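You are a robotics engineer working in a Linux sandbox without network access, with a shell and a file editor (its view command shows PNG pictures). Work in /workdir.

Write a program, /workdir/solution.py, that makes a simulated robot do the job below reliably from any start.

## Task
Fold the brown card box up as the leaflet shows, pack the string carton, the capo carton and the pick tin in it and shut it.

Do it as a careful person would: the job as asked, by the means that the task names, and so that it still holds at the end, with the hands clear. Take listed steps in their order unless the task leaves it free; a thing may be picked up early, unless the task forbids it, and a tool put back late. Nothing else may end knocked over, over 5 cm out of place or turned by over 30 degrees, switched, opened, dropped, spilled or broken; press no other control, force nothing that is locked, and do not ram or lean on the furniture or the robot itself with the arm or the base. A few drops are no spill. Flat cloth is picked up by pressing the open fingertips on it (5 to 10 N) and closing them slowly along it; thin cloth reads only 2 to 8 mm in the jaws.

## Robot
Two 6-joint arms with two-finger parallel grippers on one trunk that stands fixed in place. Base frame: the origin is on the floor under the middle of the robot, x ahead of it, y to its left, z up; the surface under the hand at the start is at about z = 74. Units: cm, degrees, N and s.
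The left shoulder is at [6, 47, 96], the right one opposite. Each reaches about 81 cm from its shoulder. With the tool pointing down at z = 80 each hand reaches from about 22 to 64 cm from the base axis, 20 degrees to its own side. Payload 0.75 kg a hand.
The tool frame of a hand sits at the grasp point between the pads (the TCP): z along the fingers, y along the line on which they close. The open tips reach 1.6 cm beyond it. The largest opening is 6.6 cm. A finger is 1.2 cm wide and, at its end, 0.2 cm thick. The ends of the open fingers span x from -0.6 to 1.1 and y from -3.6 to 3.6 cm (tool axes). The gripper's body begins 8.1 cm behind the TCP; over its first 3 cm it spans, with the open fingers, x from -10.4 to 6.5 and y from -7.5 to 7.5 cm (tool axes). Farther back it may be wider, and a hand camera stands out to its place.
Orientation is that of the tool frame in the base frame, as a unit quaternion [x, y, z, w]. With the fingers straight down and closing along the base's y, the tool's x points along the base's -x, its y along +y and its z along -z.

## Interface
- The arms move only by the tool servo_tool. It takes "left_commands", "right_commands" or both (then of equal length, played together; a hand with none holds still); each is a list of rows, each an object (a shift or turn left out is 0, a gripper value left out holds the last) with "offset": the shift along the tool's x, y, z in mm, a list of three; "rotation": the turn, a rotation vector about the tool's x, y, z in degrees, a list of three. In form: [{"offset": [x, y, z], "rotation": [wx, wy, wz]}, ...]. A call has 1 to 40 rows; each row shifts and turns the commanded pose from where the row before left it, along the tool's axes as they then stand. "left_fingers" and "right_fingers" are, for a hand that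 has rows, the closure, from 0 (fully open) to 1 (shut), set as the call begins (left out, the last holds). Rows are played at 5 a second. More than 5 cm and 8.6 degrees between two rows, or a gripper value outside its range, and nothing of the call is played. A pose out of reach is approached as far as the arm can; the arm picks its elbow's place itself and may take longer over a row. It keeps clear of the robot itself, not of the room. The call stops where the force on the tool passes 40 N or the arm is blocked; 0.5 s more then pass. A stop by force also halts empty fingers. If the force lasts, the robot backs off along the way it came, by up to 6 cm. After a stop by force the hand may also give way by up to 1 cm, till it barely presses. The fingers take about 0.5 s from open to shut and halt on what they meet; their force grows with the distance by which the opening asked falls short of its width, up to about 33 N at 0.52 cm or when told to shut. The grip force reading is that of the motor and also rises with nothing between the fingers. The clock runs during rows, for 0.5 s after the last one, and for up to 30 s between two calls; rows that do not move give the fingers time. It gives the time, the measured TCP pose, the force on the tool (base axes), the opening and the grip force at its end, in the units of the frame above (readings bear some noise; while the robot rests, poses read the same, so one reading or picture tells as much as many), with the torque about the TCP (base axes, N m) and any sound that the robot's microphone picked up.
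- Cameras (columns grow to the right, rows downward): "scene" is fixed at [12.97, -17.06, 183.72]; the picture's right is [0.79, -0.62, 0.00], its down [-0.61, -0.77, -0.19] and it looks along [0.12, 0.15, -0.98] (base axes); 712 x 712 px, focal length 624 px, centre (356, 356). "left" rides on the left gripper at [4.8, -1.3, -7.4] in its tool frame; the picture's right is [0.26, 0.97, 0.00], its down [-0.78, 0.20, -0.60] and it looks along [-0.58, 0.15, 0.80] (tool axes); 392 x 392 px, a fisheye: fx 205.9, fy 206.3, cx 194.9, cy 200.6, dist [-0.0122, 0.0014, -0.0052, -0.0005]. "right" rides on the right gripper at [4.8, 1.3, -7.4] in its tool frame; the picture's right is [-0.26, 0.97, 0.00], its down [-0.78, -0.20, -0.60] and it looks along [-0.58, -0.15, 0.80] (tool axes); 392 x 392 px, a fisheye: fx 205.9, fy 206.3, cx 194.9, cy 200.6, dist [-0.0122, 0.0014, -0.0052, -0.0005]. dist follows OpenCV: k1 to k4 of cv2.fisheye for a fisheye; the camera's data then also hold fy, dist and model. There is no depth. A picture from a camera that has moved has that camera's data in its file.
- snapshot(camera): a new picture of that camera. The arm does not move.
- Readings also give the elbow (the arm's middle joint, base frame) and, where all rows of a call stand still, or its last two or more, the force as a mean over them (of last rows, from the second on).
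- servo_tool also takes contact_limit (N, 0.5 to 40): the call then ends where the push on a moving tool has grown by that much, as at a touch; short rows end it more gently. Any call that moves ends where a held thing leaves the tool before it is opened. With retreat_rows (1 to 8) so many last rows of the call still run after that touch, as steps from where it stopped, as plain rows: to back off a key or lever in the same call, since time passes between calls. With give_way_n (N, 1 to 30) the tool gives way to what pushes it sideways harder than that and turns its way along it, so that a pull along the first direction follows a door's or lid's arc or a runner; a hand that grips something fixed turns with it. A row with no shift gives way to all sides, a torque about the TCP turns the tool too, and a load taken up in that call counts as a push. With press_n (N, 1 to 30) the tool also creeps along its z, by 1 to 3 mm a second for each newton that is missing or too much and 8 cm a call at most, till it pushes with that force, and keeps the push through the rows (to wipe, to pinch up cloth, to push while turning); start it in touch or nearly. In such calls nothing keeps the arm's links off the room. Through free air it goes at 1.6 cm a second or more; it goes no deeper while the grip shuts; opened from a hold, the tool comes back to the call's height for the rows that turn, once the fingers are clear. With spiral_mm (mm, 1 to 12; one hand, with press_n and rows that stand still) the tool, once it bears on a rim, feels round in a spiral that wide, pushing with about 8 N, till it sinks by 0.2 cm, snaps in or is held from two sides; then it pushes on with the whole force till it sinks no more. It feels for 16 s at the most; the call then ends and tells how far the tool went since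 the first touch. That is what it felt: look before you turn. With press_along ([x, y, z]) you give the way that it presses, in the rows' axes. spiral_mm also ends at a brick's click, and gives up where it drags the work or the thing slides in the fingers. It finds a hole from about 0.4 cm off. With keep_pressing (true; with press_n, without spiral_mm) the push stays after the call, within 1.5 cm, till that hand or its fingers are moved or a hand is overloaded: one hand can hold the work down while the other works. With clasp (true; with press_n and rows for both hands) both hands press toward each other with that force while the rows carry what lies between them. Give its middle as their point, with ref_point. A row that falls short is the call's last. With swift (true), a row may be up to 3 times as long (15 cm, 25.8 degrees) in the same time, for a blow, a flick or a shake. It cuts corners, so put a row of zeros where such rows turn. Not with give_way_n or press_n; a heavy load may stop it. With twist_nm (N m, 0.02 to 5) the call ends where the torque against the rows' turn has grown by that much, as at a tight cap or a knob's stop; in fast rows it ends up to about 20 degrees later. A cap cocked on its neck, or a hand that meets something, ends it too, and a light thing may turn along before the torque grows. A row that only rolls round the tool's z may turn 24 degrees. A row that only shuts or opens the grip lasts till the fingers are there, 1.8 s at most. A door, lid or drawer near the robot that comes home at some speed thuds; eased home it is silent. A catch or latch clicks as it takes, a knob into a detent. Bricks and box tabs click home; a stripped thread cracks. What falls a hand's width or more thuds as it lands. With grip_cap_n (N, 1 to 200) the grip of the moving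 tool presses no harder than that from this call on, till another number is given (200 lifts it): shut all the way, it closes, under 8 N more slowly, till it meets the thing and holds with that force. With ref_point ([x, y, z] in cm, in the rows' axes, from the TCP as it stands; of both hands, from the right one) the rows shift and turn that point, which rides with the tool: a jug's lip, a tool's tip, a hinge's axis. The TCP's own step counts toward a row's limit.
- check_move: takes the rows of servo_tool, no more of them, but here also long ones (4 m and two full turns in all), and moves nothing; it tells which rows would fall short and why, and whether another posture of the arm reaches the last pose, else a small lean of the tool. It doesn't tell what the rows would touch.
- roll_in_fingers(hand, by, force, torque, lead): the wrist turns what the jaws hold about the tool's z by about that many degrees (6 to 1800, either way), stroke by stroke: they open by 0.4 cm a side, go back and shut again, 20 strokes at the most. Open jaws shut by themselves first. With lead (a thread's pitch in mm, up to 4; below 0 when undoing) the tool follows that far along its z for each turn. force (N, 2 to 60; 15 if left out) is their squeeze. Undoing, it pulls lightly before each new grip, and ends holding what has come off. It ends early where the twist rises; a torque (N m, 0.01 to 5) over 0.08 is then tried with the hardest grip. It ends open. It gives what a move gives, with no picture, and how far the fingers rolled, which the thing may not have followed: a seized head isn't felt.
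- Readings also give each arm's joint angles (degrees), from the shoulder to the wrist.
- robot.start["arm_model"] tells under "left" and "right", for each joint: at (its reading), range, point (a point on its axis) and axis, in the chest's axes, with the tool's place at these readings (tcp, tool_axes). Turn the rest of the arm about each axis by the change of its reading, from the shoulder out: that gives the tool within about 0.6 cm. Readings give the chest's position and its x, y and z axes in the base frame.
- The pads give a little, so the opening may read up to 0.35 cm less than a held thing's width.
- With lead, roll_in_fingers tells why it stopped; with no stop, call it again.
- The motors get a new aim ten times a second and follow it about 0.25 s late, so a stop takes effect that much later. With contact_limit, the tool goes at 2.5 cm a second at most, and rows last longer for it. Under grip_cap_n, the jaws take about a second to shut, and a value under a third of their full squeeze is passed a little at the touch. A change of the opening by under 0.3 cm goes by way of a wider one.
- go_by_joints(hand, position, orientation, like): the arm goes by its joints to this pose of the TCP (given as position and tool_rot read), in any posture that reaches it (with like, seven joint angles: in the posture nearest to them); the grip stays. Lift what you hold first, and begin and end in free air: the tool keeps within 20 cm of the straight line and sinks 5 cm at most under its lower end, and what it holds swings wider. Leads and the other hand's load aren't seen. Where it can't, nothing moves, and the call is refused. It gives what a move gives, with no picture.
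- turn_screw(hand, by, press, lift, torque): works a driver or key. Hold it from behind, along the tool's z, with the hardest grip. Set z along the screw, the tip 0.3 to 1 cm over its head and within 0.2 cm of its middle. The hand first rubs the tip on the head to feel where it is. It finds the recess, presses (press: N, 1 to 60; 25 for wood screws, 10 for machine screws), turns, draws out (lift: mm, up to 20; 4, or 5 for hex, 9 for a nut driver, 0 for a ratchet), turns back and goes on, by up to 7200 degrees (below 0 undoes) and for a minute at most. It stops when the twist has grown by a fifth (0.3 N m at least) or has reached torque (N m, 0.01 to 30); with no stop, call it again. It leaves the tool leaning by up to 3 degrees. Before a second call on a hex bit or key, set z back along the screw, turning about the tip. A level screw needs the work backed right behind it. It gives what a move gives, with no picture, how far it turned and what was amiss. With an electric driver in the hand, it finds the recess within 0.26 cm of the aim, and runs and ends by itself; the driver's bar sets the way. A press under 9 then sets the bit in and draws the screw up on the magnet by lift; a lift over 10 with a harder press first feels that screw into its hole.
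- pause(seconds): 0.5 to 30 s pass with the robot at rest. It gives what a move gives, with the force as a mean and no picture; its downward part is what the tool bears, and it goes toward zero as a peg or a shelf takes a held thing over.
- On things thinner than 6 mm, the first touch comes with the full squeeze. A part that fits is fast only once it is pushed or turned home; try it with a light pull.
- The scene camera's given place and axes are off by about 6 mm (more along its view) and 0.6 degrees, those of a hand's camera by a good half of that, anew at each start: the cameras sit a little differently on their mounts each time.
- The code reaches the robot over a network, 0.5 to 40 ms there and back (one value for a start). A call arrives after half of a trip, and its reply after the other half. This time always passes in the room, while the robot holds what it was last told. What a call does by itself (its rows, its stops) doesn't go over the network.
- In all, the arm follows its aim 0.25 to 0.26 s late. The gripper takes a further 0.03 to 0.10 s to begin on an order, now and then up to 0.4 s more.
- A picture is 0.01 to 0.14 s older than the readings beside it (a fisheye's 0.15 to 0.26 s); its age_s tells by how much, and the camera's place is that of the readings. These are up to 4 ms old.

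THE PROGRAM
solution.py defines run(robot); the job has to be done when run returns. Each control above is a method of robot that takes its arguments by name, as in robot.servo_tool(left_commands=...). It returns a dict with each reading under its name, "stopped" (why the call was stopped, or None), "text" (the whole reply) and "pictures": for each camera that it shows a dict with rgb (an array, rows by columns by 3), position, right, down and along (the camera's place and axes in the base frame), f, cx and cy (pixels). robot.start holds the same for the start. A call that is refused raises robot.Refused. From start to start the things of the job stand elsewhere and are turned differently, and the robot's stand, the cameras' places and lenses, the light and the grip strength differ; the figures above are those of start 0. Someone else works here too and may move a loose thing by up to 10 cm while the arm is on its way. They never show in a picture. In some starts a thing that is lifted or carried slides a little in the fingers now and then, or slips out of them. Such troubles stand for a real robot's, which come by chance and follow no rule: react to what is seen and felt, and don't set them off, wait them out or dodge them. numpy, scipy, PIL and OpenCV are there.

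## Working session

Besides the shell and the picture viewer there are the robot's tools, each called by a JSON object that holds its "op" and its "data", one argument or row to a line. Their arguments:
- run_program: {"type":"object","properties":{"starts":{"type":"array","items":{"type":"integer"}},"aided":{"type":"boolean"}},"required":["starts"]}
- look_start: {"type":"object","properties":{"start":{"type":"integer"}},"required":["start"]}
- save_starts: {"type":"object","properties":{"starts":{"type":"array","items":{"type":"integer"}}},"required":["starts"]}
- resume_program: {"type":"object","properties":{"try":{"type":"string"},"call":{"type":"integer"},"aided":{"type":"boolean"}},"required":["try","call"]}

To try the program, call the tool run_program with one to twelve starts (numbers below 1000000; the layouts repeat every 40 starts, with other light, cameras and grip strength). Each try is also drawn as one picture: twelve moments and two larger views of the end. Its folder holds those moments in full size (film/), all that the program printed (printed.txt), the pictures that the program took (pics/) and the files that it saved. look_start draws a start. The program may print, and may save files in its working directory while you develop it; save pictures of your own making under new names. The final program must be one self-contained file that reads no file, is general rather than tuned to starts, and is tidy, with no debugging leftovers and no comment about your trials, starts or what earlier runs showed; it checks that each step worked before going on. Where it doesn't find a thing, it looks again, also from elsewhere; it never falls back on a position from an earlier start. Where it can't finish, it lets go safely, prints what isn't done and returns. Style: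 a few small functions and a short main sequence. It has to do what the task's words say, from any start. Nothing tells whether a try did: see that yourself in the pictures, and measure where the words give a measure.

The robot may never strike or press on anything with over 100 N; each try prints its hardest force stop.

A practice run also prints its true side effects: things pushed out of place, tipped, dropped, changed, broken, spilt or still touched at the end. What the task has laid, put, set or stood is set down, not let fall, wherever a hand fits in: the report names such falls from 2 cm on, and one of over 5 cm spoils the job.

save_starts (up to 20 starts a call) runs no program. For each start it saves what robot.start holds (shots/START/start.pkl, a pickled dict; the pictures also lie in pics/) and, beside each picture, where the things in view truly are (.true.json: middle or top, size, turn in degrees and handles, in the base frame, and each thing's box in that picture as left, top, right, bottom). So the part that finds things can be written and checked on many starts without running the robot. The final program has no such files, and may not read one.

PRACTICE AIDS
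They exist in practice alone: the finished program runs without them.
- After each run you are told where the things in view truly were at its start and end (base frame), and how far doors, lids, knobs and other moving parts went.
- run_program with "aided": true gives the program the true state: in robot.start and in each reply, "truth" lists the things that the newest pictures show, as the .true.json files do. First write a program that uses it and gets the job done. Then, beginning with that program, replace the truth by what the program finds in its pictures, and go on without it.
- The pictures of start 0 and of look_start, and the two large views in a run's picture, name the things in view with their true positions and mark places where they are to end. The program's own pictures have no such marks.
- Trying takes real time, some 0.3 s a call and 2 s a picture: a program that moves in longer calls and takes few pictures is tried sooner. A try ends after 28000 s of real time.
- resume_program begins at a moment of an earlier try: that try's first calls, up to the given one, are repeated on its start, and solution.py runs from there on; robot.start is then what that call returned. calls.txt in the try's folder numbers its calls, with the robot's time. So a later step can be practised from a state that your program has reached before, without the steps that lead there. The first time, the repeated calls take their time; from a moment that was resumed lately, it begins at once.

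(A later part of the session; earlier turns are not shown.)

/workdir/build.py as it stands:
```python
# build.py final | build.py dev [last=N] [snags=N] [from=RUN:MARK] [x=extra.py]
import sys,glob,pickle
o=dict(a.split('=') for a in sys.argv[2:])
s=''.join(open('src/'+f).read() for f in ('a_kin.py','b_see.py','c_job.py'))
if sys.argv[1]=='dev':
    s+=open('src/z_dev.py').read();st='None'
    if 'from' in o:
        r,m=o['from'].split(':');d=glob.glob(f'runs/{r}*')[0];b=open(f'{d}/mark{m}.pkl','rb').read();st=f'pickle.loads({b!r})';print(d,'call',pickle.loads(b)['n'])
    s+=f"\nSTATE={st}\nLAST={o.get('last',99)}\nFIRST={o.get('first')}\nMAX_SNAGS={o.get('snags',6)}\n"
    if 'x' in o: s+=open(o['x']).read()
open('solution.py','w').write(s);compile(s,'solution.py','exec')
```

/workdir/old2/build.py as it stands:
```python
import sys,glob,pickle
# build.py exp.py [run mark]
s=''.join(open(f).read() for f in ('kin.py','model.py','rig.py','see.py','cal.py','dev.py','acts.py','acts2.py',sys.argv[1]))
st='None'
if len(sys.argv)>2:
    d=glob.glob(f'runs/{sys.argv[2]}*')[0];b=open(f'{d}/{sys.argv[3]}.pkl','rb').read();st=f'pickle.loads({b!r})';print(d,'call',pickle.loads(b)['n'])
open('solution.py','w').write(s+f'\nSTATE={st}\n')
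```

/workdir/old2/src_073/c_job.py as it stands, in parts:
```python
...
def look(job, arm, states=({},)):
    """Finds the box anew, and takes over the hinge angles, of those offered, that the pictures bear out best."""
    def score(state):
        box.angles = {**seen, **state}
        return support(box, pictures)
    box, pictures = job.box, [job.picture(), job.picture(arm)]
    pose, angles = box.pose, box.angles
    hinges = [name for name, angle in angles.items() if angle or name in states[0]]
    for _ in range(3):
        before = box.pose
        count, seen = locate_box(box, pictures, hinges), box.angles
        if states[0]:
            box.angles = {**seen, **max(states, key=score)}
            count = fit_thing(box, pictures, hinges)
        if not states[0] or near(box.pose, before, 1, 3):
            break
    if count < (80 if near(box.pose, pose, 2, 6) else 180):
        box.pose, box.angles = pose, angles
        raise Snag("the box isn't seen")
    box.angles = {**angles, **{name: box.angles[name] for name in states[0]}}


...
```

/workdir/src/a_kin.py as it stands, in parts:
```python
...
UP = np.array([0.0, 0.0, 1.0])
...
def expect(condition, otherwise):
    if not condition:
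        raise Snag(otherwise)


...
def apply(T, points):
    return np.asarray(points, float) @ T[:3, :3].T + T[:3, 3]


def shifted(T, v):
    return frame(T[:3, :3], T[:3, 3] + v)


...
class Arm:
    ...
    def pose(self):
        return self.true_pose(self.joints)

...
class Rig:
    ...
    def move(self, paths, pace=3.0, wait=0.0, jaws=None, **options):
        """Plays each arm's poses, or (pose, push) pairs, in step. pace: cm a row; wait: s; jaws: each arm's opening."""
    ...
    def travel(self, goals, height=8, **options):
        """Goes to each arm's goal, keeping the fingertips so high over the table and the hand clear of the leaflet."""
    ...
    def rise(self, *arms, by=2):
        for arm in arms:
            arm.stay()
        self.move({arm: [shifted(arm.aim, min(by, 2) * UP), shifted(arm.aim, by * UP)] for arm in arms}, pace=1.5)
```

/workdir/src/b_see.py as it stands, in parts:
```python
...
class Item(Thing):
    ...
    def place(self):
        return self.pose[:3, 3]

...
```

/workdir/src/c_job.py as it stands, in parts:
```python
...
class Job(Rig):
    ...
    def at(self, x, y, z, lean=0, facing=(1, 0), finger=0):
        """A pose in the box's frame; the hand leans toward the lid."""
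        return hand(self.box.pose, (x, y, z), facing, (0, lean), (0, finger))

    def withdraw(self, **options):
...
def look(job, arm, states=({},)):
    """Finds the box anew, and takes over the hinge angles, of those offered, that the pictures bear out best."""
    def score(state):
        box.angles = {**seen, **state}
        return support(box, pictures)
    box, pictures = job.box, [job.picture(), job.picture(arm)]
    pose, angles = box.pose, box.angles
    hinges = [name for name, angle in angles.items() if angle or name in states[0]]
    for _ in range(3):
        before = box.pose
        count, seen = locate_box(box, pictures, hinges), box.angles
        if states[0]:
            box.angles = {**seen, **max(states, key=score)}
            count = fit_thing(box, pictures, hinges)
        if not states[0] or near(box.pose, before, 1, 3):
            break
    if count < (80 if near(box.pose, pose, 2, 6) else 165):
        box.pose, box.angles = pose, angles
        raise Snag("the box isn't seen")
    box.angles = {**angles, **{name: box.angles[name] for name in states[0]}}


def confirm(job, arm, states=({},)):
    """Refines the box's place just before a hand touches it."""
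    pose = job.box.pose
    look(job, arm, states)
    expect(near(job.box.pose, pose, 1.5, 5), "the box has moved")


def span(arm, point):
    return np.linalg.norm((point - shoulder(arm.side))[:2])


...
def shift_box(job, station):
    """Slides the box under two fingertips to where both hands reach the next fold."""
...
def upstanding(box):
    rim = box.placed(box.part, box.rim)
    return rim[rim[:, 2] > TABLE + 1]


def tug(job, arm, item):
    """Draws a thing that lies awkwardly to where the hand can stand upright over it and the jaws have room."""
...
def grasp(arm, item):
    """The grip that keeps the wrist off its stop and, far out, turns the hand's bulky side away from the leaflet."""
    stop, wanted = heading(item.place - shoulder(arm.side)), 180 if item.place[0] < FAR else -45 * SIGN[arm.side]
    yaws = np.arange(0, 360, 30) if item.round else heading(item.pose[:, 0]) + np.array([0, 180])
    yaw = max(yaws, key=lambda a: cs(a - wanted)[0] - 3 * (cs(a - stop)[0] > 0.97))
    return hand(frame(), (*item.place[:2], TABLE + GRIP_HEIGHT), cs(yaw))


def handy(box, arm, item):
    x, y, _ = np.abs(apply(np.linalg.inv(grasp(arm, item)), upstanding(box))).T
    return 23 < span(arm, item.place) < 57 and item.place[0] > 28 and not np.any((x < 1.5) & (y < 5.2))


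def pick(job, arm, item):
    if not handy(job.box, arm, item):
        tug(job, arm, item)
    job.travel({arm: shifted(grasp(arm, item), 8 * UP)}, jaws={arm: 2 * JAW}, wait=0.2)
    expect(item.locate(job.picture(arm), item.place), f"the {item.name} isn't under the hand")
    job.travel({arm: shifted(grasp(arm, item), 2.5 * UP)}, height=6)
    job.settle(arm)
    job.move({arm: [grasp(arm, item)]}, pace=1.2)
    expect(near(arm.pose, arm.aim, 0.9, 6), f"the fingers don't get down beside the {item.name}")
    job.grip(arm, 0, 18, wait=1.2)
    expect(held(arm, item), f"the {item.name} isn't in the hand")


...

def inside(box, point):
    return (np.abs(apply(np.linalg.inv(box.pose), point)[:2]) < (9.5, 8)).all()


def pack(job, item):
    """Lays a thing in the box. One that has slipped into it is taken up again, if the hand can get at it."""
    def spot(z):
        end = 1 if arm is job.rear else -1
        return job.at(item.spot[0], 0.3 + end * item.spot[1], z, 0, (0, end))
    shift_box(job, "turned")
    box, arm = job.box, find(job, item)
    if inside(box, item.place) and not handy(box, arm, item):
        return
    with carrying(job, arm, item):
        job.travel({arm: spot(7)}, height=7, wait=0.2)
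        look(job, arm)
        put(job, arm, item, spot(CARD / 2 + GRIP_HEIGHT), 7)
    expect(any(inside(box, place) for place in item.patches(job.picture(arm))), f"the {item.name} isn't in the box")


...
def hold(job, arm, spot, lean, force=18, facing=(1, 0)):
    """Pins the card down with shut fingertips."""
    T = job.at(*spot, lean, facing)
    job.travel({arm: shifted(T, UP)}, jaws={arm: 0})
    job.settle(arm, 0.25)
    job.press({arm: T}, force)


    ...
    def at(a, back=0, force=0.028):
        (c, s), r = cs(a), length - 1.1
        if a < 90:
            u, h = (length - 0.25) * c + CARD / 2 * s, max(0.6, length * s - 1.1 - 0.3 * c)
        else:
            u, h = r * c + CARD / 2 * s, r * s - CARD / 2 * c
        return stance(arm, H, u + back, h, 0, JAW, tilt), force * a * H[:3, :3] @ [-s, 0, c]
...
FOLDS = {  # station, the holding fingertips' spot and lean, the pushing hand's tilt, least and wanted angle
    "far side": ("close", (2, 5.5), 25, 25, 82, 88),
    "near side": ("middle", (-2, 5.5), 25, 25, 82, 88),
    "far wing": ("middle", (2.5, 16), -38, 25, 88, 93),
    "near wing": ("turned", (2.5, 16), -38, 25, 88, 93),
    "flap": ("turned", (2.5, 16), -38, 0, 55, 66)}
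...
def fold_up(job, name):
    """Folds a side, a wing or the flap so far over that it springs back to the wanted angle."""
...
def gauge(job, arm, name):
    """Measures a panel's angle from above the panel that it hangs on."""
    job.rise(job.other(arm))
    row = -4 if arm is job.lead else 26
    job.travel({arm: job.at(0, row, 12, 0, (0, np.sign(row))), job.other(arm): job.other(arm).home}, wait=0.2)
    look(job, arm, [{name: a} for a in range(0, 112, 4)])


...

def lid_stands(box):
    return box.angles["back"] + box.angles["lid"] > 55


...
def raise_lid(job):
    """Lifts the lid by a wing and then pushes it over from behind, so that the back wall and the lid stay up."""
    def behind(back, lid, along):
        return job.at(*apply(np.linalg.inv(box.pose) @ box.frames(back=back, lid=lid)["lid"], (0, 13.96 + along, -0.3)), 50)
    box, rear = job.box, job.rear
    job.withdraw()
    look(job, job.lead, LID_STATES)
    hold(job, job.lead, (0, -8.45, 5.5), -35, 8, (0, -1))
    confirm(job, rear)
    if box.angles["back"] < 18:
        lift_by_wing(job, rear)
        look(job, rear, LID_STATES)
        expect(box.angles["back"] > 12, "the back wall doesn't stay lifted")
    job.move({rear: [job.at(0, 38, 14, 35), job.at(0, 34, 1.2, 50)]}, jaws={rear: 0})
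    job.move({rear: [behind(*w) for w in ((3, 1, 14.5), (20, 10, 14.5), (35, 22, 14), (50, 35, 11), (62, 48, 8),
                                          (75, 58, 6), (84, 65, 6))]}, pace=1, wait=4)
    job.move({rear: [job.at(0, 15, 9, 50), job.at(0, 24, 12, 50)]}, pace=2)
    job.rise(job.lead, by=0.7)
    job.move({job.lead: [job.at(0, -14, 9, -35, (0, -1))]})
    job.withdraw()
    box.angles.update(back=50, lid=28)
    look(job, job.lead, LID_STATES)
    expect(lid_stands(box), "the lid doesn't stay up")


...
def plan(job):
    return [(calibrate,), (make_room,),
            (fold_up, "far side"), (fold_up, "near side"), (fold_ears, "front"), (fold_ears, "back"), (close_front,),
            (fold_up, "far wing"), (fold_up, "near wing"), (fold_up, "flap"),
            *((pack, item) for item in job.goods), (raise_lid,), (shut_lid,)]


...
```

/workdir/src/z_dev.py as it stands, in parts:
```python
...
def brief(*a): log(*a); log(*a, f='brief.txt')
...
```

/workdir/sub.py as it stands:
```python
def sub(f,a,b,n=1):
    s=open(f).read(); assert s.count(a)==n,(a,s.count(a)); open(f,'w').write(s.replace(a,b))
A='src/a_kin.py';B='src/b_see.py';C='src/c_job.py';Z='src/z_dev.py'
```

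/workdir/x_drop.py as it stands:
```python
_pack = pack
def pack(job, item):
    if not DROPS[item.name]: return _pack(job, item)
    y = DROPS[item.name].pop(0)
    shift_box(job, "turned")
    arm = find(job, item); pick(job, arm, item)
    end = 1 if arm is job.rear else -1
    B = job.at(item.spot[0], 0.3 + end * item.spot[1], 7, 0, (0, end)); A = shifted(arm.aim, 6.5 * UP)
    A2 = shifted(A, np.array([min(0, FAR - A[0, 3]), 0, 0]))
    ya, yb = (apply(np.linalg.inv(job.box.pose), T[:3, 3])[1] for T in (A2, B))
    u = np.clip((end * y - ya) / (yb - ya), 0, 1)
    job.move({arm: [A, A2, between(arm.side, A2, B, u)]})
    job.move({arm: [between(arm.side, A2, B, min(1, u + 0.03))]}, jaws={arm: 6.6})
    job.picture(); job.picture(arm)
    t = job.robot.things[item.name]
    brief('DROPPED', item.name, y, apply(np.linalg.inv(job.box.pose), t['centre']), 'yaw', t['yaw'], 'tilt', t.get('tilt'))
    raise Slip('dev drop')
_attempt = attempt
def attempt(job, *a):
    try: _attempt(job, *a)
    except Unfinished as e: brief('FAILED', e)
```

```bash
cd /workdir && grep -v "^\[" runs/078*/brief.txt | cut -c1-200 | head -30; ./L 078 | grep "tug\|drag\|press\|pick:" | cut -c1-200 | tail -32
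```

```text
DROPPED string carton 3 [3.4  3.36 0.96] yaw 96.0 tilt 0
  SNAG 471 Slip('dev drop') ['pack:1524']
DONE 10 pack string carton call 499 t1056 real53
DROPPED capo carton 11 [-4.03 11.31  0.96] yaw 19.0 tilt 0
  SNAG 513 Slip('dev drop') ['pack:1524']
  SNAG 546 Snag("the box isn't seen") ['pack:1510', 'pack:953', 'logged_look:1463']
  SNAG 593 Snag("the box isn't seen") ['pack:1510', 'pack:953', 'logged_look:1463']
  SNAG 638 Snag("the box isn't seen") ['pack:1510', 'pack:953', 'logged_look:1463']
  SNAG 685 Snag("the box isn't seen") ['pack:1510', 'pack:953', 'logged_look:1463']
  SNAG 730 Snag("the box isn't seen") ['pack:1510', 'pack:953', 'logged_look:1463']
  SNAG 776 Snag("the box isn't seen") ['pack:1510', 'pack:953', 'logged_look:1463']
  SNAG 823 Snag("the box isn't seen") ['pack:1510', 'pack:953', 'logged_look:1463']
FAILED the box isn't seen
DONE 11 pack capo carton call 831 t1671 real610
DROPPED pick tin 11 [ -3.88 -12.86   2.46] yaw 177.0 tilt 83
  SNAG 861 Slip('dev drop') ['pack:1524']
DONE 12 pack pick tin call 900 t1788 real716
END nw=93 flap=64 fw=93 nbe=89 fbe=76 nfe=90 ns=89 front=90 fs=89 inner=101 top=78 ffe=90
790 press:330 L[2.89 -4.15 0.18] e[-0.12 -0.12 0.04] F[5 -9 10] w0.00/6 R[3.07 26.52 0.15] e[0.05 0.04 0.01] F[0 -1 7] w0.00/5  
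791 press:333 L[2.87 -4.14 0.17] e[-0.01 0.01 -0.01] F[4 -6 14] w0.00/6 R[3.06 26.53 0.13] e[-0.01 0.01 -0.02] F[0 -1 14] w0.00/6  
792 drag:778 L[2.44 -8.71 0.14] e[-0.32 -0.17 -0.04] F[-3 6 7] w0.00/6 R[-2.91 22.05 0.14] e[0.01 0.43 -0.02] F[10 11 20] w0.00/5   box(38.7,-0.4,185,0) stri[35.4 -3.2 75.1]y-83 capo[ 44.5 -11.7  75.1
795 drag:778 L[3.66 -6.14 0.13] e[-0.42 -0.09 -0.05] F[-4 6 10] w0.00/6 R[2.7 25.17 0.15] e[-0.12 0.56 -0.01] F[6 11 18] w0.00/6  inner=101 box(38.4,0.4,186,0) stri[35.1 -2.4 75.1]y-81 capo[ 44.5 -10.
801 tug:837 R[-5.  8.22 8.1][-4.74 14.27 5.51] e[0.03 -0.11 0.07] F[0 -1 3] w6.59/0  
803 tug:840 R[-4.89 10.5  5.69][-4.81 12.15 4.99] e[0.07 0.11 -0.27] F[1 -1 2] w1.80/0  
804 tug:841 R[-4.87 11.16 2.89] e[0.05 -0.04 0.08] F[-1 -1 2] w0.00/5  
805 press:330 R[-4.98 11.1  1.98] e[-0.04 -0.1  0.37] F[3 3 12] w0.00/5   box(38.4,0.8,187,0)
806 press:333 R[-5.  11.07 1.99] e[-0.02 -0.04 0.01] F[2 3 9] w0.00/5   box(38.4,0.9,187,0) stri[35.1 -2.  75.1]y-81 capo[ 44.6 -10.2  75.1]y20
807 drag:778 R[-0.01 17.26 2.01] e[-0.01 -0.11 0.03] F[-5 -5 0] w0.00/6   box(35.7,-5.1,179,0) stri[32.1 -7.6 75.1]y-89 capo[ 40.3 -16.9  75.1]y12
809 pick:868 R[0.73 14.15 8.49][-0.81 20.55 8.5] e[-0.09 -0.13 0.14] F[6 5 1] w6.59/0  
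811 pick:870 R[0.18 14.  2.72][-0.45 20.56 2.74] e[-0.08 -0.13 -0.13] F[-1 0 2] w6.59/0  
815 pick:872 R[0.21 14.36 0.43][-0.42 20.92 0.42] e[-0.05 0.23 0.06] F[-1 -1 2] w6.59/0  
816 pick:874 R[0.12 15.53 0.32][-0.3 19.74 0.3] e[-0.04 0.24 -0.05] F[3 1 4] w4.23/16  fbe=75 box(35.8,-5.4,178,0) capo[ 40.3 -17.4  75.2]y13t1
837 press:330 L[2.87 -4.58 0.12] e[-0.13 -0.1 -0.02] F[1 -2 10] w0.00/6 R[3.04 26.07 0.14] e[0.01 0.06 0.] F[1 0 11] w0.00/0  
838 press:333 L[2.87 -4.59 0.12] e[-0. -0. 0.] F[5 -8 13] w0.00/6 R[3.03 26.08 0.13] e[-0.  0.  -0.01] F[-1 0 15] w0.00/0  
839 drag:778 L[2.29 -9.97 0.14] e[-0.28 -0.22 0.02] F[-3 7 7] w0.00/7 R[-3.3 20.93 0.14] e[-0.13 0.55 -0.] F[10 11 21] w0.00/0   box(38.7,0.0,185,0) stri[35.3 -2.8 75.1]y-82 capo[ 44.6 -11.3  75.1]y19
842 drag:778 L[3.5 -5.89 0.13] e[-0.42 -0.24 0.02] F[-8 8 10] w0.00/6 R[2.79 25.61 0.15] e[-0.2  0.61 0.01] F[6 10 17] w0.00/0   box(38.4,0.5,186,0) stri[35.1 -2.4 75.1]y-81 capo[ 44.6 -10.7  75.1]y20
852 pick:868 L[-19.84 -36.39  8.29][-23.71 -41.77  8.25] e[-0.07 0.1 -0.09] F[9 -2 1] w6.63/0   leaf[76.9  8.4 87.3]y-95
854 pick:870 L[-19.86 -36.49  2.78][-23.76 -41.85  2.76] e[-0.04 0.2 -0.09] F[1 1 2] w6.63/0  
856 pick:872 L[-19.7 -36.8  0.26][-23.57 -42.18  0.29] e[0.14 -0.1 -0.09] F[2 0 2] w6.63/0  
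857 pick:874 L[-20.17 -37.45  0.22][-23.13 -41.56  0.24] e[0.13 -0.12 -0.13] F[1 0 5] w5.06/16  
877 tug:837 L[-4.8 -13.47  5.11][-4.13 -7.71 8.2] e[0.04 0.07 -0.08] F[-2 1 3] w6.57/0  
879 tug:840 L[-4.47 -11.29  5.05][-4.33 -10.12  5.67] e[0.1 -0.03 -0.24] F[1 -2 2] w1.33/0   pick[40.3 12.1 76.4]y146t49
880 tug:841 L[-4.35 -10.65  2.58] e[0.14 0.02 -0.23] F[-1 0 3] w0.02/26   pick[40.1 12.9 74.8]y125
882 press:330 L[-4.46 -10.62  1.62] e[0.04 0.04 0.01] F[2 -2 7] w0.02/26  
883 press:333 L[-4.48 -10.61  1.59] e[-0.02 0.01 -0.03] F[5 -3 10] w0.02/26  
884 drag:778 L[-5.31 -30.17  1.55] e[-0.19 -0.3 -0.07] F[-4 4 -1] w0.02/26   pick[38.9 32.3 74.8]y126
886 pick:868 L[-5.79 -33.17  8.52][-5.16 -26.61  8.48] e[-0.31 0.02 0.14] F[6 -4 1] w6.59/0  
888 pick:870 L[-4.62 -34.83  3.][-3.91 -28.28  2.98] e[-0.17 -0.04 0.13] F[0 1 3] w6.59/0  
890 pick:872 L[-4.34 -34.75  0.3][-3.66 -28.2  0.31] e[0.07 0.02 -0.06] F[1 -1 3] w6.59/0  
891 pick:874 L[-4.3 -34.09  0.23][-3.79 -29.02  0.22] e[0.04 -0.05 -0.14] F[1 0 3] w5.09/17  
```

```bash
cd /workdir && python3 - <<'E'
from sub import *
sub(C,'else 165):','else 180):')
sub(C,'''def inside(box, point):
    return (np.abs(apply(np.linalg.inv(box.pose), point)[:2]) < (9.5, 8)).all()
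''','''TRAY, OPEN_LID = (-8, 8), (8, 32)


def lies_on(box, stretch, point):
    x, y, _ = apply(np.linalg.inv(box.pose), point)
    return abs(x) < 9.5 and stretch[0] < y < stretch[1]


def hold_front_wall(job):
    hold(job, job.lead, (0, -8.45, 5.5), -35, 8, (0, -1))


def leave_front_wall(job):
    job.rise(job.lead, by=0.7)
    job.move({job.lead: [job.at(0, -14, 9, -35, (0, -1))]})
    job.withdraw()
''')
sub(C,'''    if inside(box, item.place) and not handy(box, arm, item):
        return
''','''    if not handy(box, arm, item) and lies_on(box, TRAY, item.place):
        return
    if not handy(box, arm, item) and lies_on(box, OPEN_LID, item.place):
        hold_front_wall(job)
        tug(job, job.rear, item)
        leave_front_wall(job)
''')
sub(C,'any(inside(box, place) for','any(lies_on(box, TRAY, place) for')
sub(C,'''    hold(job, job.lead, (0, -8.45, 5.5), -35, 8, (0, -1))
    confirm(job, rear)''','''    hold_front_wall(job)
    confirm(job, rear)''')
sub(C,'''pace=2)
    job.rise(job.lead, by=0.7)
    job.move({job.lead: [job.at(0, -14, 9, -35, (0, -1))]})
    job.withdraw()
''','''pace=2)
    leave_front_wall(job)
''')
sub(C,'''    job.travel({arm: shifted(grasp(arm, item), 2.5 * UP)}, height=6)
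''','''    expect(jaws_fit(job.box, arm, item), f"the {item.name} lies too close to a wall")
    job.travel({arm: shifted(grasp(arm, item), 2.5 * UP)}, height=6)
''')
sub(C,'''def handy(box, arm, item):
    x, y, _ = np.abs(apply(np.linalg.inv(grasp(arm, item)), upstanding(box))).T
    return 23 < span(arm, item.place) < 57 and item.place[0] > 28 and not np.any((x < 1.5) & (y < 5.2))
''','''def jaws_fit(box, arm, item, half=4.2):
    x, y, _ = np.abs(apply(np.linalg.inv(grasp(arm, item)), upstanding(box))).T
    return not np.any((x < 1.5) & (y < half))


def handy(box, arm, item):
    return 23 < span(arm, item.place) < 57 and item.place[0] > 28 and jaws_fit(box, arm, item, 5.2)
''')
E
./D 074_start38 "28,12" "11" "9"
```

```text
runs/074_start38 call 456
```

{"op": "resume_program", "data": {
  "try": "074_start38",
  "call": 456,
  "aided": true
}}

```text
start 38: the program ran to its end; ended at 1278 s after 185 calls; force stops 0; side effects: none; picture: runs/079_start38/film.png
truly, at the start (base frame, cm): brown card box middle [43.3, -4.1, 74.1], turned 160.0 degrees; string carton middle [35.8, -46.1, 74.8], turned 26.0 degrees; brown card box inside top [43.2, -4.2, 74.3], turned 160.0 degrees; capo carton middle [61.1, -33.5, 74.8], turned -148.0 degrees; pick tin middle [55.9, 41.8, 74.8], turned -23.0 degrees; brown card box lid middle [35.9, -24.9, 74.1], turned to 0.0 degrees (shut 90.0, open 0.0); brown card box right lid wing middle [25.1, -21.4, 74.1], turned to 0.0 degrees (shut 90.0, open 0.0); brown card box lid flap middle [32.4, -34.6, 74.1], turned to 0.0 degrees (shut 90.0, open 0.0); brown card box back wall middle [39.5, -14.7, 74.1], turned to -0.0 degrees (shut 90.0, open 0.0); brown card box left lid wing middle [46.4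, -29.0, 74.1], turned to 0.0 degrees (shut 90.0, open 0.0); brown card box right back ear middle [27.9, -10.5, 74.1], turned to 0.0 degrees (shut 90.0, open 0.0); brown card box left back ear middle [51.1, -18.8, 74.1], turned to 0.0 degrees (shut 90.0, open 0.0); brown card box right front ear middle [35.5, 10.7, 74.1], turned to -0.0 degrees (shut 90.0, open 0.0); brown card box right side middle [31.7, 0.1, 74.1], turned to 0.0 degrees (shut 90.0, open 0.0); brown card box front wall middle [47.1, 6.6, 74.1], turned to -0.0 degrees (shut 90.0, open 0.0); brown card box left side middle [54.9, -8.2, 74.1], turned to 0.0 degrees (shut 90.0, open 0.0)
truly, at the end (base frame, cm): brown card box middle [38.2, 0.5, 74.1], turned -174.0 degrees; string carton middle [35.0, -2.5, 75.1], turned 97.0 degrees; brown card box inside top [38.2, 0.3, 74.3], turned -174.0 degrees; capo carton middle [42.3, -2.2, 75.1], turned 96.0 degrees; pick tin middle [40.0, 5.2, 75.1], turned -9.0 degrees; brown card box wall top middle [37.3, 8.8, 79.5], turned to 79.3 degrees (shut 90.0, open 0.0); brown card box inner wall middle [37.3, 8.4, 77.0], turned to 99.8 degrees (shut 90.0, open 0.0); brown card box front wall middle [37.3, 9.1, 76.8], turned to 89.6 degrees (shut 90.0, open 0.0); brown card box left side middle [47.9, 1.5, 76.8], turned to 88.7 degrees (shut 90.0, open 0.0); brown card box right side middle [28.6, -0.6, 76.8], turned to 89.2 degrees (shut 90.0, open 0.0); brown card box left back ear middle [45.9, -7.0, 76.9], turned to 90.5 degrees (shut 90.0, open 0.0); brown card box right back ear middle [32.4, -8.5, 76.8], turned to 91.8 degrees (shut 90.0, open 0.0); brown card box back wall middle [39.5, -10.8, 74.1], turned to 0.0 degrees (shut 90.0, open 0.0); brown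 card box lid flap middle [41.8, -31.7, 74.9], turned to 19.3 degrees (shut 90.0, open 0.0); brown card box lid middle [40.6, -21.5, 74.1], turned to -0.0 degrees (shut 90.0, open 0.0); brown card box left lid wing middle [49.7, -20.9, 76.2], turned to 93.2 degrees (shut 90.0, open 0.0)
truly, parts that move: brown card box lid turns from 90 (shut) to 0 (open) degrees: 0 at the start, 0 to 0 on the way, -0 at the end; brown card box right lid wing turns from 90 (shut) to 0 (open) degrees: 0 at the start, 0 to 93.7 on the way, 84.9 at the end; brown card box lid flap turns from 90 (shut) to 0 (open) degrees: 0 at the start, 0 to 64.9 on the way, 19.3 at the end; brown card box back wall turns from 90 (shut) to 0 (open) degrees: -0 at the start, -0 to -0 on the way, 0 at the end; brown card box left lid wing turns from 90 (shut) to 0 (open) degrees: 0 at the start, 0 to 93.2 on the way, 93.2 at the end; brown card box right back ear turns from 90 (shut) to 0 (open) degrees: 0 at the start, 0 to 93.5 on the way, 91.8 at the end; brown card box left back ear turns from 90 (shut) to 0 (open) degrees: 0 at the start, 0 to 91 on the way, 90.5 at the end; brown card box right front ear turns from 90 (shut) to 0 (open) degrees: -0 at the start, -0 to 90 on the way, 90 at the end
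```

```bash
cd /workdir && grep -v "^\[" runs/079*/brief.txt | cut -c1-200 | head -30; ./L 079 | grep "drag\|pick:.*/1[0-9]" | cut -c1-200 | tail -22
```

```text
DROPPED string carton 28 [ 5.47 28.28  3.06] yaw 63.0 tilt 24
  SNAG 471 Slip('dev drop') ['pack:1545']
DROPPED string carton 12 [ 1.22 12.46  0.96] yaw 77.0 tilt 0
  SNAG 500 Slip('dev drop') ['pack:1545']
DONE 10 pack string carton call 527 t1088 real94
DROPPED capo carton 11 [-3.67 11.39  1.06] yaw 20.0 tilt 0
  SNAG 542 Slip('dev drop') ['pack:1545']
DONE 11 pack capo carton call 583 t1185 real177
DROPPED pick tin 9 [ -3.8  -15.5    2.46] yaw 179.0 tilt 83
  SNAG 601 Slip('dev drop') ['pack:1545']
DONE 12 pack pick tin call 640 t1278 real255
END nw=85 flap=19 fw=93 nbe=92 fbe=90 nfe=90 ns=89 front=90 fs=89 inner=100 top=79 ffe=90
467 pick:879 R[8.72 43.51 0.14][7.09 48.07 0.14] e[0.08 0.02 -0.22] F[1 -1 3] w4.85/16  
489 drag:778 R[-0.51 17.1  1.95] e[-0.21 0.19 -0.04] F[8 10 11] w0.00/2  flap=19 stri[ 39.6 -15.9  75.1]y69
496 pick:879 R[2.73 15.15 0.35][-1.57 17.42 0.37] e[0.03 0.04 -0.] F[-1 -1 5] w4.87/16  
517 pick:879 R[3.64 11.54 0.35][-0.94 13.16 0.33] e[0.1 -0.09 -0.02] F[2 2 4] w4.86/16  nbe=92
538 pick:879 R[-19.77 37.78  0.07][-18.11 34.23  0.05] e[0.16 -0.23 -0.3] F[1 1 3] w3.92/16  
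563 drag:778 R[-0.78 23.67 1.98] e[-0.12 -0.17 0.06] F[-6 -5 2] w0.00/5   capo[ 41.4 -22.8  75.1]y19
573 pick:879 R[-0.15 21.85 0.22][-1.01 25.66 0.21] e[-0.02 0.11 -0.15] F[-1 0 4] w3.91/16   box(38.2,0.5,186,0)
597 pick:879 L[-20.57 -37.3  0.34][-23.55 -41.39  0.35] e[0.01 -0.11 -0.02] F[0 1 5] w5.06/15  
623 drag:778 L[-3.7 -25.45  1.6] e[-0.17 -0.06 0.01] F[-4 5 1] w0.01/11   pick[38.8 24.9 74.8]y76
630 pick:879 L[-3.14 -27.01  0.16][-2.67 -21.93  0.18] e[0.21 0.02 -0.19] F[0 -1 4] w5.10/16  
```

```bash
cd /workdir && for k in fw nw flap; do echo -n "$k: "; cat runs/07[1-4]*/brief.txt | grep "LOOK gauge" | grep -o " $k [0-9.]*/[0-9.-]*" | sed "s/ $k //" | tr '\n' ' '; echo; done
```

```text
fw: 98.6/97.2 95.8/94.4 95.1/94.1 95.9/94.9 96.8/95.2 97.4/96.1 94.7/92.6 94.9/95.1 97.7/95.7 95.8/94.3 96.9/94.9 99.2/97.8 97.2/96.1 96.5/95.2 98.5/97.8 95.2/93.4 96.7/96.0 96.4/94.3 94.6/93.6 95.6/94.5 96.7/95.9 94.6/92.6 96.3/94.9 99.5/97.4 95.8/94.7 95.5/93.7 96.2/95.4 96.3/95.0 98.7/97.5 94.5/93.1 96.8/95.4 98.9/97.7 96.7/96.2 97.0/95.6 95.3/94.1 95.9/95.0 94.5/93.1 
nw: 94.7/94.2 96.1/93.7 93.5/92.1 95.1/93.5 95.2/93.7 96.7/95.2 96.2/94.9 95.3/94.7 95.2/94.5 95.0/94.2 20.2/18.8 95.6/94.2 21.2/19.8 95.8/94.9 95.7/95.3 95.4/93.8 93.7/93.2 93.3/92.2 96.0/96.1 93.2/91.3 96.0/94.4 93.4/93.1 95.3/94.7 95.6/95.0 95.6/95.0 95.8/94.7 96.4/95.5 92.5/91.1 92.5/92.3 95.3/94.1 96.3/94.4 22.5/21.1 95.7/94.3 96.6/95.7 95.3/93.2 95.0/93.7 94.2/93.7 95.3/94.4 93.6/91.9 95.8/94.5 
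flap: 67.9/66.7 66.0/65.4 65.8/64.3 65.6/64.2 71.7/64.6 64.8/63.1 66.8/65.3 66.1/63.8 63.4/65.2 65.5/63.7 66.7/64.9 65.1/66.1 66.4/64.8 66.9/65.0 66.0/64.6 65.6/64.2 66.5/64.7 65.6/64.2 66.2/64.3 64.3/64.6 66.3/64.3 64.3/64.4 67.0/65.3 67.8/65.9 72.2/66.1 64.5/63.4 66.6/65.1 66.7/65.2 63.3/62.7 67.4/65.0 66.8/65.0 64.9/65.8 66.3/64.1 66.8/65.7 65.2/63.1 65.7/63.7 66.8/64.9 
```

```bash
cd /workdir && python3 - <<'E'
from sub import *
sub(C,'''def lid_stands(box):''','''def mend_lid(job):
    """Folds the wings and the flap up again where the packing has pushed them down."""
    for name in ("far wing", "near wing", "flap"):
        *_, least, _ = FOLDS[name]
        gauge(job, job.rear, name)
        if job.box.angles[name] < least:
            fold_up(job, name)
    shift_box(job, "turned")


def lid_stands(box):''')
sub(C,'''for item in job.goods), (raise_lid,), (shut_lid,)]''','''for item in job.goods), (mend_lid,), (raise_lid,), (shut_lid,)]''')
E
python3 build.py dev from=079:12 last=15
```

```text
runs/079_start38 call 640
```

```bash
cd /workdir && tail -3 runs/079*/calls.txt | cut -c1-150
```

```text
639 1277.7 s servo_tool
640 1277.7 s snapshot
641 1277.8 s snapshot
```

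{"op": "resume_program", "data": {
  "try": "079_start38",
  "call": 640,
  "aided": true
}}

```text
start 38: the program ran to its end; ended at 1538 s after 107 calls; force stops 0; side effects: none; picture: runs/080_start38/film.png
truly, at the start (base frame, cm): brown card box middle [43.3, -4.1, 74.1], turned 160.0 degrees; string carton middle [35.8, -46.1, 74.8], turned 26.0 degrees; brown card box inside top [43.2, -4.2, 74.3], turned 160.0 degrees; capo carton middle [61.1, -33.5, 74.8], turned -148.0 degrees; pick tin middle [55.9, 41.8, 74.8], turned -23.0 degrees; brown card box lid middle [35.9, -24.9, 74.1], turned to 0.0 degrees (shut 90.0, open 0.0); brown card box right lid wing middle [25.1, -21.4, 74.1], turned to 0.0 degrees (shut 90.0, open 0.0); brown card box lid flap middle [32.4, -34.6, 74.1], turned to 0.0 degrees (shut 90.0, open 0.0); brown card box back wall middle [39.5, -14.7, 74.1], turned to -0.0 degrees (shut 90.0, open 0.0); brown card box left lid wing middle [46.4, -29.0, 74.1], turned to 0.0 degrees (shut 90.0, open 0.0); brown card box right back ear middle [27.9, -10.5, 74.1], turned to 0.0 degrees (shut 90.0, open 0.0); brown card box left back ear middle [51.1, -18.8, 74.1], turned to 0.0 degrees (shut 90.0, open 0.0); brown card box right front ear middle [35.5, 10.7, 74.1], turned to -0.0 degrees (shut 90.0, open 0.0); brown card box right side middle [31.7, 0.1, 74.1], turned to 0.0 degrees (shut 90.0, open 0.0); brown card box front wall middle [47.1, 6.6, 74.1], turned to -0.0 degrees (shut 90.0, open 0.0); brown card box left side middle [54.9, -8.2, 74.1], turned to 0.0 degrees (shut 90.0, open 0.0)
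truly, at the end (base frame, cm): brown card box inside top [38.5, 1.4, 74.3], turned -174.0 degrees; brown card box wall top middle [37.6, 9.9, 79.5], turned to 78.4 degrees (shut 90.0, open 0.0); brown card box front wall middle [37.6, 10.2, 76.8], turned to 89.6 degrees (shut 90.0, open 0.0); brown card box inner wall middle [37.7, 9.5, 77.0], turned to 100.7 degrees (shut 90.0, open 0.0); brown card box right back ear middle [32.5, -7.3, 76.8], turned to 92.1 degrees (shut 90.0, open 0.0); brown card box back wall middle [39.3, -7.1, 76.8], turned to 88.9 degrees (shut 90.0, open 0.0); brown card box lid middle [38.5, 1.0, 79.2], turned to 93.0 degrees (shut 90.0, open 0.0); brown card box right lid wing middle [29.3, 0.3, 77.1], turned to 90.3 degrees (shut 90.0, open 0.0); brown card box right side middle [28.8, 0.6, 76.8], turned to 89.6 degrees (shut 90.0, open 0.0); brown card box left side middle [48.1, 2.5, 76.8], turned to 89.5 degrees (shut 90.0, open 0.0)
truly, parts that move: brown card box lid turns from 90 (shut) to 0 (open) degrees: 0 at the start, -0.5 to 93 on the way, 93 at the end; brown card box right lid wing turns from 90 (shut) to 0 (open) degrees: 0 at the start, 0 to 163.4 on the way, 90.3 at the end; brown card box lid flap turns from 90 (shut) to 0 (open) degrees: 0 at the start, 0 to 119.7 on the way, 87 at the end; brown card box back wall turns from 90 (shut) to 0 (open) degrees: -0 at the start, -0.1 to 90.5 on the way, 88.9 at the end; brown card box left lid wing turns from 90 (shut) to 0 (open) degrees: 0 at the start, 0 to 93.2 on the way, 93.1 at the end; brown card box right back ear turns from 90 (shut) to 0 (open) degrees: 0 at the start, 0 to 93.5 on the way, 92.1 at the end; brown card box left back ear turns from 90 (shut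) to 0 (open) degrees: 0 at the start, 0 to 92.1 on the way, 89.5 at the end; brown card box right front ear turns from 90 (shut) to 0 (open) degrees: -0 at the start, -0 to 89.6 on the way, 89.6 at the end
```

```bash
cd /workdir && grep -v "^\[" runs/080*/brief.txt | cut -c1-200 | head -30
```

```text
644 LOOK gauge:1098 n=637 moved[ 0.07 -0.19 -0.01] err[-0.12 -0.07  0.04] fw 94.3/93.2 cpu3.1 
648 LOOK gauge:1098 n=633 moved[ 0.01  0.02 -0.05] err[-0.12 -0.05 -0.02] nw 86.2/84.9 cpu3.0 
667 LOOK gauge:1098 n=638 moved[-0.18  0.29 -0.21] err[-0.16 -0.01  0.01] nw 97.4/96.5 cpu2.8 
671 LOOK gauge:1098 n=631 moved[ 0.01 -0.02  0.01] err[-0.15 -0.04  0.01] flap 20.8/19.5 cpu3.0 
691 LOOK gauge:1098 n=624 moved[-0.07  0.17 -0.25] err[-0.2  -0.03 -0.02] flap 66.2/64.5 cpu3.0 
DONE 13 mend_lid call 694 t1395 real116
694 LOOK raise_lid:1318 n=540 moved[ 0.  0. -0.] err[-0.25  0.05 -0.04] back 0.2/0.0 lid -0.2/-0.0 flap 65.9/64.5 cpu6.2 
709 LOOK raise_lid:1323 n=589 moved[-0.06 -0.01 -0.6 ] err[-0.19  0.04 -0.83] back 23.2/22.8 lid -0.5/-0.5 flap 66.4/64.5 cpu6.2 
718 LOOK raise_lid:1331 n=547 moved[-0.08  0.    0.03] err[-0.27  0.04 -0.8 ] back 44.3/43.9 lid 26.3/26.0 flap 64.4/64.2 cpu7.6 
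DONE 14 raise_lid call 718 t1470 real208
718 LOOK shut_lid:1370 n=564 moved[-0.   -0.    0.02] err[-0.28  0.04 -0.78] back 44.2/43.9 lid 26.4/26.0 flap 64.3/64.2 cpu5.7 
746 LOOK shut_lid:1377 n=477 moved[ 0.15  0.54 -0.1 ] err[-0.2  -0.05 -0.82] back 89.2/88.9 lid 91.7/93.0 flap 86.0/87.0 cpu6.1 
DONE 15 shut_lid call 746 t1532 real273
END lid=93 nw=90 flap=87 back=89 fw=93 nbe=92 fbe=90 nfe=90 ns=90 front=90 fs=89 inner=101 top=78 ffe=90
```

```bash
cd /workdir && cp -r src old2/src_080 && ./D 074_start25 "11" "14,7.5" "31,9" 15
```

```text
runs/074_start25 call 480
```

{"op": "resume_program", "data": {
  "try": "074_start25",
  "call": 480,
  "aided": true
}}

```text
start 25: the program ran to its end; ended at 2578 s after 811 calls; force stops 1, the hardest at 40 N; side effects: order box inner is still touched; order capo was dropped, not set down; capo carton was let fall 6 cm into its place; picture: runs/081_start25/film.png
truly, at the start (base frame, cm): brown card box middle [33.7, 2.7, 74.1], turned -3.0 degrees; string carton middle [33.0, -28.5, 74.8], turned -39.0 degrees; brown card box inside top [33.7, 2.8, 74.3], turned -3.0 degrees; capo carton middle [52.5, -23.6, 74.8], turned -113.0 degrees; pick tin middle [29.6, 43.8, 74.8], turned 123.0 degrees; brown card box wall top middle [32.9, -11.6, 74.1], turned to -0.0 degrees (shut 90.0, open 0.0); brown card box inner wall middle [32.7, -14.6, 74.1], turned to -0.0 degrees (shut 90.0, open 0.0); brown card box front wall middle [33.0, -8.6, 74.1], turned to -0.0 degrees (shut 90.0, open 0.0); brown card box back wall middle [34.4, 14.0, 74.1], turned to -0.0 degrees (shut 90.0, open 0.0); brown card box right front ear middle [45.3, -9.3, 74.1], turned to -0.0 degrees (shut 90.0, open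 0.0); brown card box left front ear middle [20.8, -7.9, 74.1], turned to -0.0 degrees (shut 90.0, open 0.0); brown card box left back ear middle [22.1, 14.6, 74.1], turned to 0.0 degrees (shut 90.0, open 0.0); brown card box lid middle [35.0, 24.8, 74.1], turned to 0.0 degrees (shut 90.0, open 0.0); brown card box right back ear middle [46.6, 13.2, 74.1], turned to 0.0 degrees (shut 90.0, open 0.0); brown card box left side middle [21.4, 3.4, 74.1], turned to 0.0 degrees (shut 90.0, open 0.0); brown card box right side middle [46.0, 1.9, 74.1], turned to 0.0 degrees (shut 90.0, open 0.0)
truly, at the end (base frame, cm): brown card box middle [37.3, -5.5, 74.1], turned 3.0 degrees; string carton middle [36.0, -6.5, 75.1], turned 96.0 degrees; brown card box inside top [37.3, -5.4, 74.3], turned 3.0 degrees; capo carton middle [42.1, -19.6, 74.8], turned 3.0 degrees; pick tin middle [39.6, 0.6, 75.1], turned 158.0 degrees; brown card box inner wall middle [38.0, -17.2, 78.5], turned to 84.2 degrees (shut 90.0, open 0.0); brown card box front wall middle [38.0, -16.6, 75.3], turned to 25.1 degrees (shut 90.0, open 0.0); brown card box wall top middle [38.1, -19.2, 76.7], turned to 34.8 degrees (shut 90.0, open 0.0); brown card box left front ear middle [31.0, -14.4, 77.0], turned to 88.1 degrees (shut 90.0, open 0.0); brown card box right front ear middle [44.7, -13.5, 77.0], turned to 89.4 degrees (shut 90.0, open 0.0); brown card box left side middle [27.5, -6.1, 76.8], turned to 86.9 degrees (shut 90.0, open 0.0); brown card box right side middle [47.2, -5.0, 76.8], turned to 85.7 degrees (shut 90.0, open 0.0); brown card box left back ear middle [30.0, 2.4, 77.0], turned to 88.9 degrees (shut 90.0, open 0.0); brown card box right back ear middle [43.7, 3.3, 77.0], turned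 to 88.3 degrees (shut 90.0, open 0.0); brown card box back wall middle [36.7, 5.8, 74.1], turned to 0.0 degrees (shut 90.0, open 0.0); brown card box lid flap middle [35.4, 26.9, 74.2], turned to 0.2 degrees (shut 90.0, open 0.0)
truly, parts that move: brown card box wall top turns from 90 (shut) to 0 (open) degrees: -0 at the start, -0.3 to 60.8 on the way, 34.8 at the end; brown card box inner wall turns from 90 (shut) to 0 (open) degrees: -0 at the start, -0 to 130 on the way, 84.2 at the end; brown card box front wall turns from 90 (shut) to 0 (open) degrees: -0 at the start, -2 to 90.5 on the way, 25.1 at the end; brown card box back wall turns from 90 (shut) to 0 (open) degrees: -0 at the start, -2.3 to 0.3 on the way, 0 at the end; brown card box right front ear turns from 90 (shut) to 0 (open) degrees: -0 at the start, -29.6 to 152.2 on the way, 89.4 at the end; brown card box left front ear turns from 90 (shut) to 0 (open) degrees: -0 at the start, -37.8 to 150.3 on the way, 88.1 at the end; brown card box left back ear turns from 90 (shut) to 0 (open) degrees: 0 at the start, -37.8 to 155.9 on the way, 88.9 at the end; brown card box lid turns from 90 (shut) to 0 (open) degrees: 0 at the start, -0.6 to 0.2 on the way, 0 at the end
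```

```bash
cd /workdir && grep -v "^\[\|LOOK" runs/081*/brief.txt | cut -c1-200 | head -40; ./L 081 | grep "drag\|pick:.*/1[0-9]" | cut -c1-200 | tail -22
```

```text
  ! 484 stopped in row 15 (right hand): the force on the tool passed its limit at 40 N (the readings are from after the stop); the commanded pose is now the measured one
  SNAG 484 Snag('stopped in row 15 (right hand): the force on the tool passed its limit at 40 N (the readings are from after the stop); the commanded pose is now ['pack:1543', 'shift_box:805', 'slide_
  SNAG 500 Snag('the box has moved') ['pack:1541', 'pack:966', 'shift_box:805']
DONE 10 pack string carton call 546 t1135 real124
DROPPED capo carton 14 [ -7.67 -13.78   0.66] yaw -5.0 tilt 0
  SNAG 570 Slip('dev drop') ['pack:1555']
  SNAG 592 Snag("the fingers don't get down beside the capo carton") ['pack:1544', 'pick:878', 'expect:32']
  SNAG 623 Snag("the capo carton isn't under the hand") ['pack:1541', 'pack:974', '__enter__:141']
  SNAG 641 Snag("the capo carton isn't under the hand") ['pack:1541', 'pack:974', '__enter__:141']
  SNAG 659 Snag("the capo carton isn't under the hand") ['pack:1541', 'pack:974', '__enter__:141']
  SNAG 677 Snag("the capo carton isn't under the hand") ['pack:1541', 'pack:974', '__enter__:141']
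  SNAG 695 Snag("the capo carton isn't under the hand") ['pack:1541', 'pack:974', '__enter__:141']
  SNAG 713 Snag("the capo carton isn't under the hand") ['pack:1541', 'pack:974', '__enter__:141']
FAILED the capo carton isn't under the hand
DONE 11 pack capo carton call 722 t1396 real349
DROPPED pick tin 31 [ 8.32 31.6   0.96] yaw 93.0 tilt 0
  SNAG 734 Slip('dev drop') ['pack:1555']
DROPPED pick tin 9 [ 0.21 10.08  2.76] yaw 46.0 tilt 83
  SNAG 766 Slip('dev drop') ['pack:1555']
  SNAG 794 Snag('the pick tin lies too close to a wall') ['pack:1541', 'pack:974', '__enter__:141']
DONE 12 pack pick tin call 831 t1581 real492
  SNAG 841 Snag('the box has moved') ['mend_lid:1290', 'fold_up:1074', 'shift_box:805']
  SNAG 915 Snag("the far wing can't be lifted") ['mend_lid:1290', 'fold_up:1078', 'prise:1039']
  SNAG 934 Snag('the box has moved') ['mend_lid:1290', 'fold_up:1074', 'shift_box:805']
  SNAG 957 Snag('the box has moved') ['mend_lid:1290', 'fold_up:1074', 'shift_box:805']
  SNAG 979 Snag('the box has moved') ['mend_lid:1290', 'fold_up:1074', 'shift_box:805']
  SNAG 1001 Snag('the box has moved') ['mend_lid:1290', 'fold_up:1074', 'shift_box:805']
  SNAG 1024 Snag('the box has moved') ['mend_lid:1290', 'fold_up:1074', 'shift_box:805']
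  SNAG 1089 Snag("the far wing can't be lifted") ['mend_lid:1290', 'fold_up:1078', 'prise:1039']
FAILED the far wing can't be lifted
DONE 13 mend_lid call 1098 t2103 real1039
  SNAG 1108 Snag("the lid's wing isn't in the jaws") ['raise_lid:1322', 'lift_by_wing:1305', 'expect:32']
  SNAG 1127 Snag('the box has moved') ['raise_lid:1320', 'confirm:669', 'expect:32']
  SNAG 1147 Snag("the lid's wing isn't in the jaws") ['raise_lid:1322', 'lift_by_wing:1305', 'expect:32']
  SNAG 1171 Snag("the lid's wing isn't in the jaws") ['raise_lid:1322', 'lift_by_wing:1305', 'expect:32']
  SNAG 1196 Snag("the lid's wing isn't in the jaws") ['raise_lid:1322', 'lift_by_wing:1305', 'expect:32']
  SNAG 1215 Snag('the box has moved') ['raise_lid:1320', 'confirm:669', 'expect:32']
  SNAG 1237 Snag("the lid's wing isn't in the jaws") ['raise_lid:1322', 'lift_by_wing:1305', 'expect:32']
  SNAG 1256 Snag('the box has moved') ['raise_lid:1320', 'confirm:669', 'expect:32']
FAILED the box has moved
522 drag:778 R[4.22 -0.85 0.11] e[-0.67 -0.35 0.03] F[1 -11 16] w0.00/0 L[-0.73 29.09 0.19] e[0.43 -0.56 0.02] F[11 -2 19] w0.00/19  front=43 box(38.9,-0.9,359,0)
525 drag:778 R[5.26 -2.6  0.14] e[-1.  -0.28 0.06] F[-5 -9 17] w0.00/0 L[1.98 27.44 0.2] e[0.3 -0.64 0.04] F[12 -2 17] w0.00/19   box(38.4,-0.1,356,0)
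528 drag:778 R[6.36 -3.01 0.13] e[-0.16 -0.02 0.05] F[-9 3 10] w0.00/0 L[2.55 26.99 0.19] e[0.13 -0.49 0.02] F[-2 -6 10] w0.00/19   box(37.8,0.2,355,0)
538 pick:879 R[2.06 -30.45  0.23][1.57 -35.3  0.24] e[0.15 0.  -0.13] F[1 -1 4] w4.87/16  
555 drag:778 R[2.83 -5.13 1.75] e[0.31 0.03 -0.02] F[11 -8 19] w0.00/25 L[2.98 24.85 0.19] e[0.05 -0.05 -0.] F[8 2 12] w0.00/19   stri[33.7 -0.8 75.1]y84
566 pick:879 R[-24.33 -40.95  0.21][-20.44 -41.43  0.23] e[0.09 0.08 -0.14] F[1 -1 3] w3.92/15  
610 drag:778 R[2.15 -5.54 1.8] e[-0.28 0.03 0.04] F[-1 11 10] w0.01/5 L[2.51 24.98 0.19] e[-0.05 0.18 0.01] F[9 10 19] w0.01/7   box(37.9,0.2,355,0) stri[35.1 -1.6 75.1]y86
730 pick:879 L[12.28 45.82 0.29][11.78 40.75 0.29] e[0.03 0.04 -0.07] F[1 -1 5] w5.09/16  
753 drag:778 L[0.86 45.94 1.9] e[-0.03 -0.06 -0.19] F[7 -3 6] w0.00/9   pick[40.9 44.7 74.8]y96
762 pick:879 L[1.2 47.87 0.24][0.71 42.81 0.23] e[0.05 0.15 -0.13] F[0 1 2] w5.09/16  
788 drag:778 L[3.08 45.24 1.54] e[0.21 0.36 -0.41] F[5 -3 3] w0.00/11  inner=98 box(37.5,-1.4,355,0) pick[37.6 33.9 75.1]y33t6
813 drag:778 L[-3.03 45.61 1.93] e[0.02 0.08 -0.15] F[7 -3 8] w0.00/26   pick[44.8 45.  74.8]y35
820 pick:879 L[-1.67 42.69 0.3][-3.68 47.32 0.3] e[0.02 0.01 -0.06] F[-2 1 5] w5.05/16  
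867 drag:778 R[1.33 -4.16 1.81] e[0.07 0.15 0.03] F[7 -6 11] w0.04/0 L[7.11 25.52 0.17] e[-0.31 0.21 -0.01] F[-10  2  8] w0.02/8  front=33 box(38.2,-1.4,3,0) stri[36.1 -3.2 75.1]y95 pick[40.3  4.3 75.
870 drag:778 R[2.08 -4.39 1.8] e[-0.09 0.08 0.02] F[7 -3 11] w0.04/0 L[5.62 25.68 0.15] e[-0.19 0.13 -0.04] F[-8 1 6] w0.02/9   box(38.3,-1.4,6,0) stri[36.5 -3.3 75.1]y99
```

```bash
cd /workdir && (cat x_drop.py | sed '/^_attempt/,$d'; cat <<'E'
DROPS = {}
_calibrate = calibrate
def calibrate(job):
    _calibrate(job)
    rng = np.random.default_rng(int(abs(job.box.pose[0, 3]) * 1000))
    for it in job.goods:
        lid = (it.name == 'pick tin') == (job.lead.side == 'right')
        DROPS[it.name] = [round(rng.uniform(7, 36) if lid else rng.uniform(7, 17), 1)]
    brief('DROPS', DROPS)
E
) > x_rand.py; python3 build.py dev snags=14 x=x_rand.py
```

```text
(no output)
```

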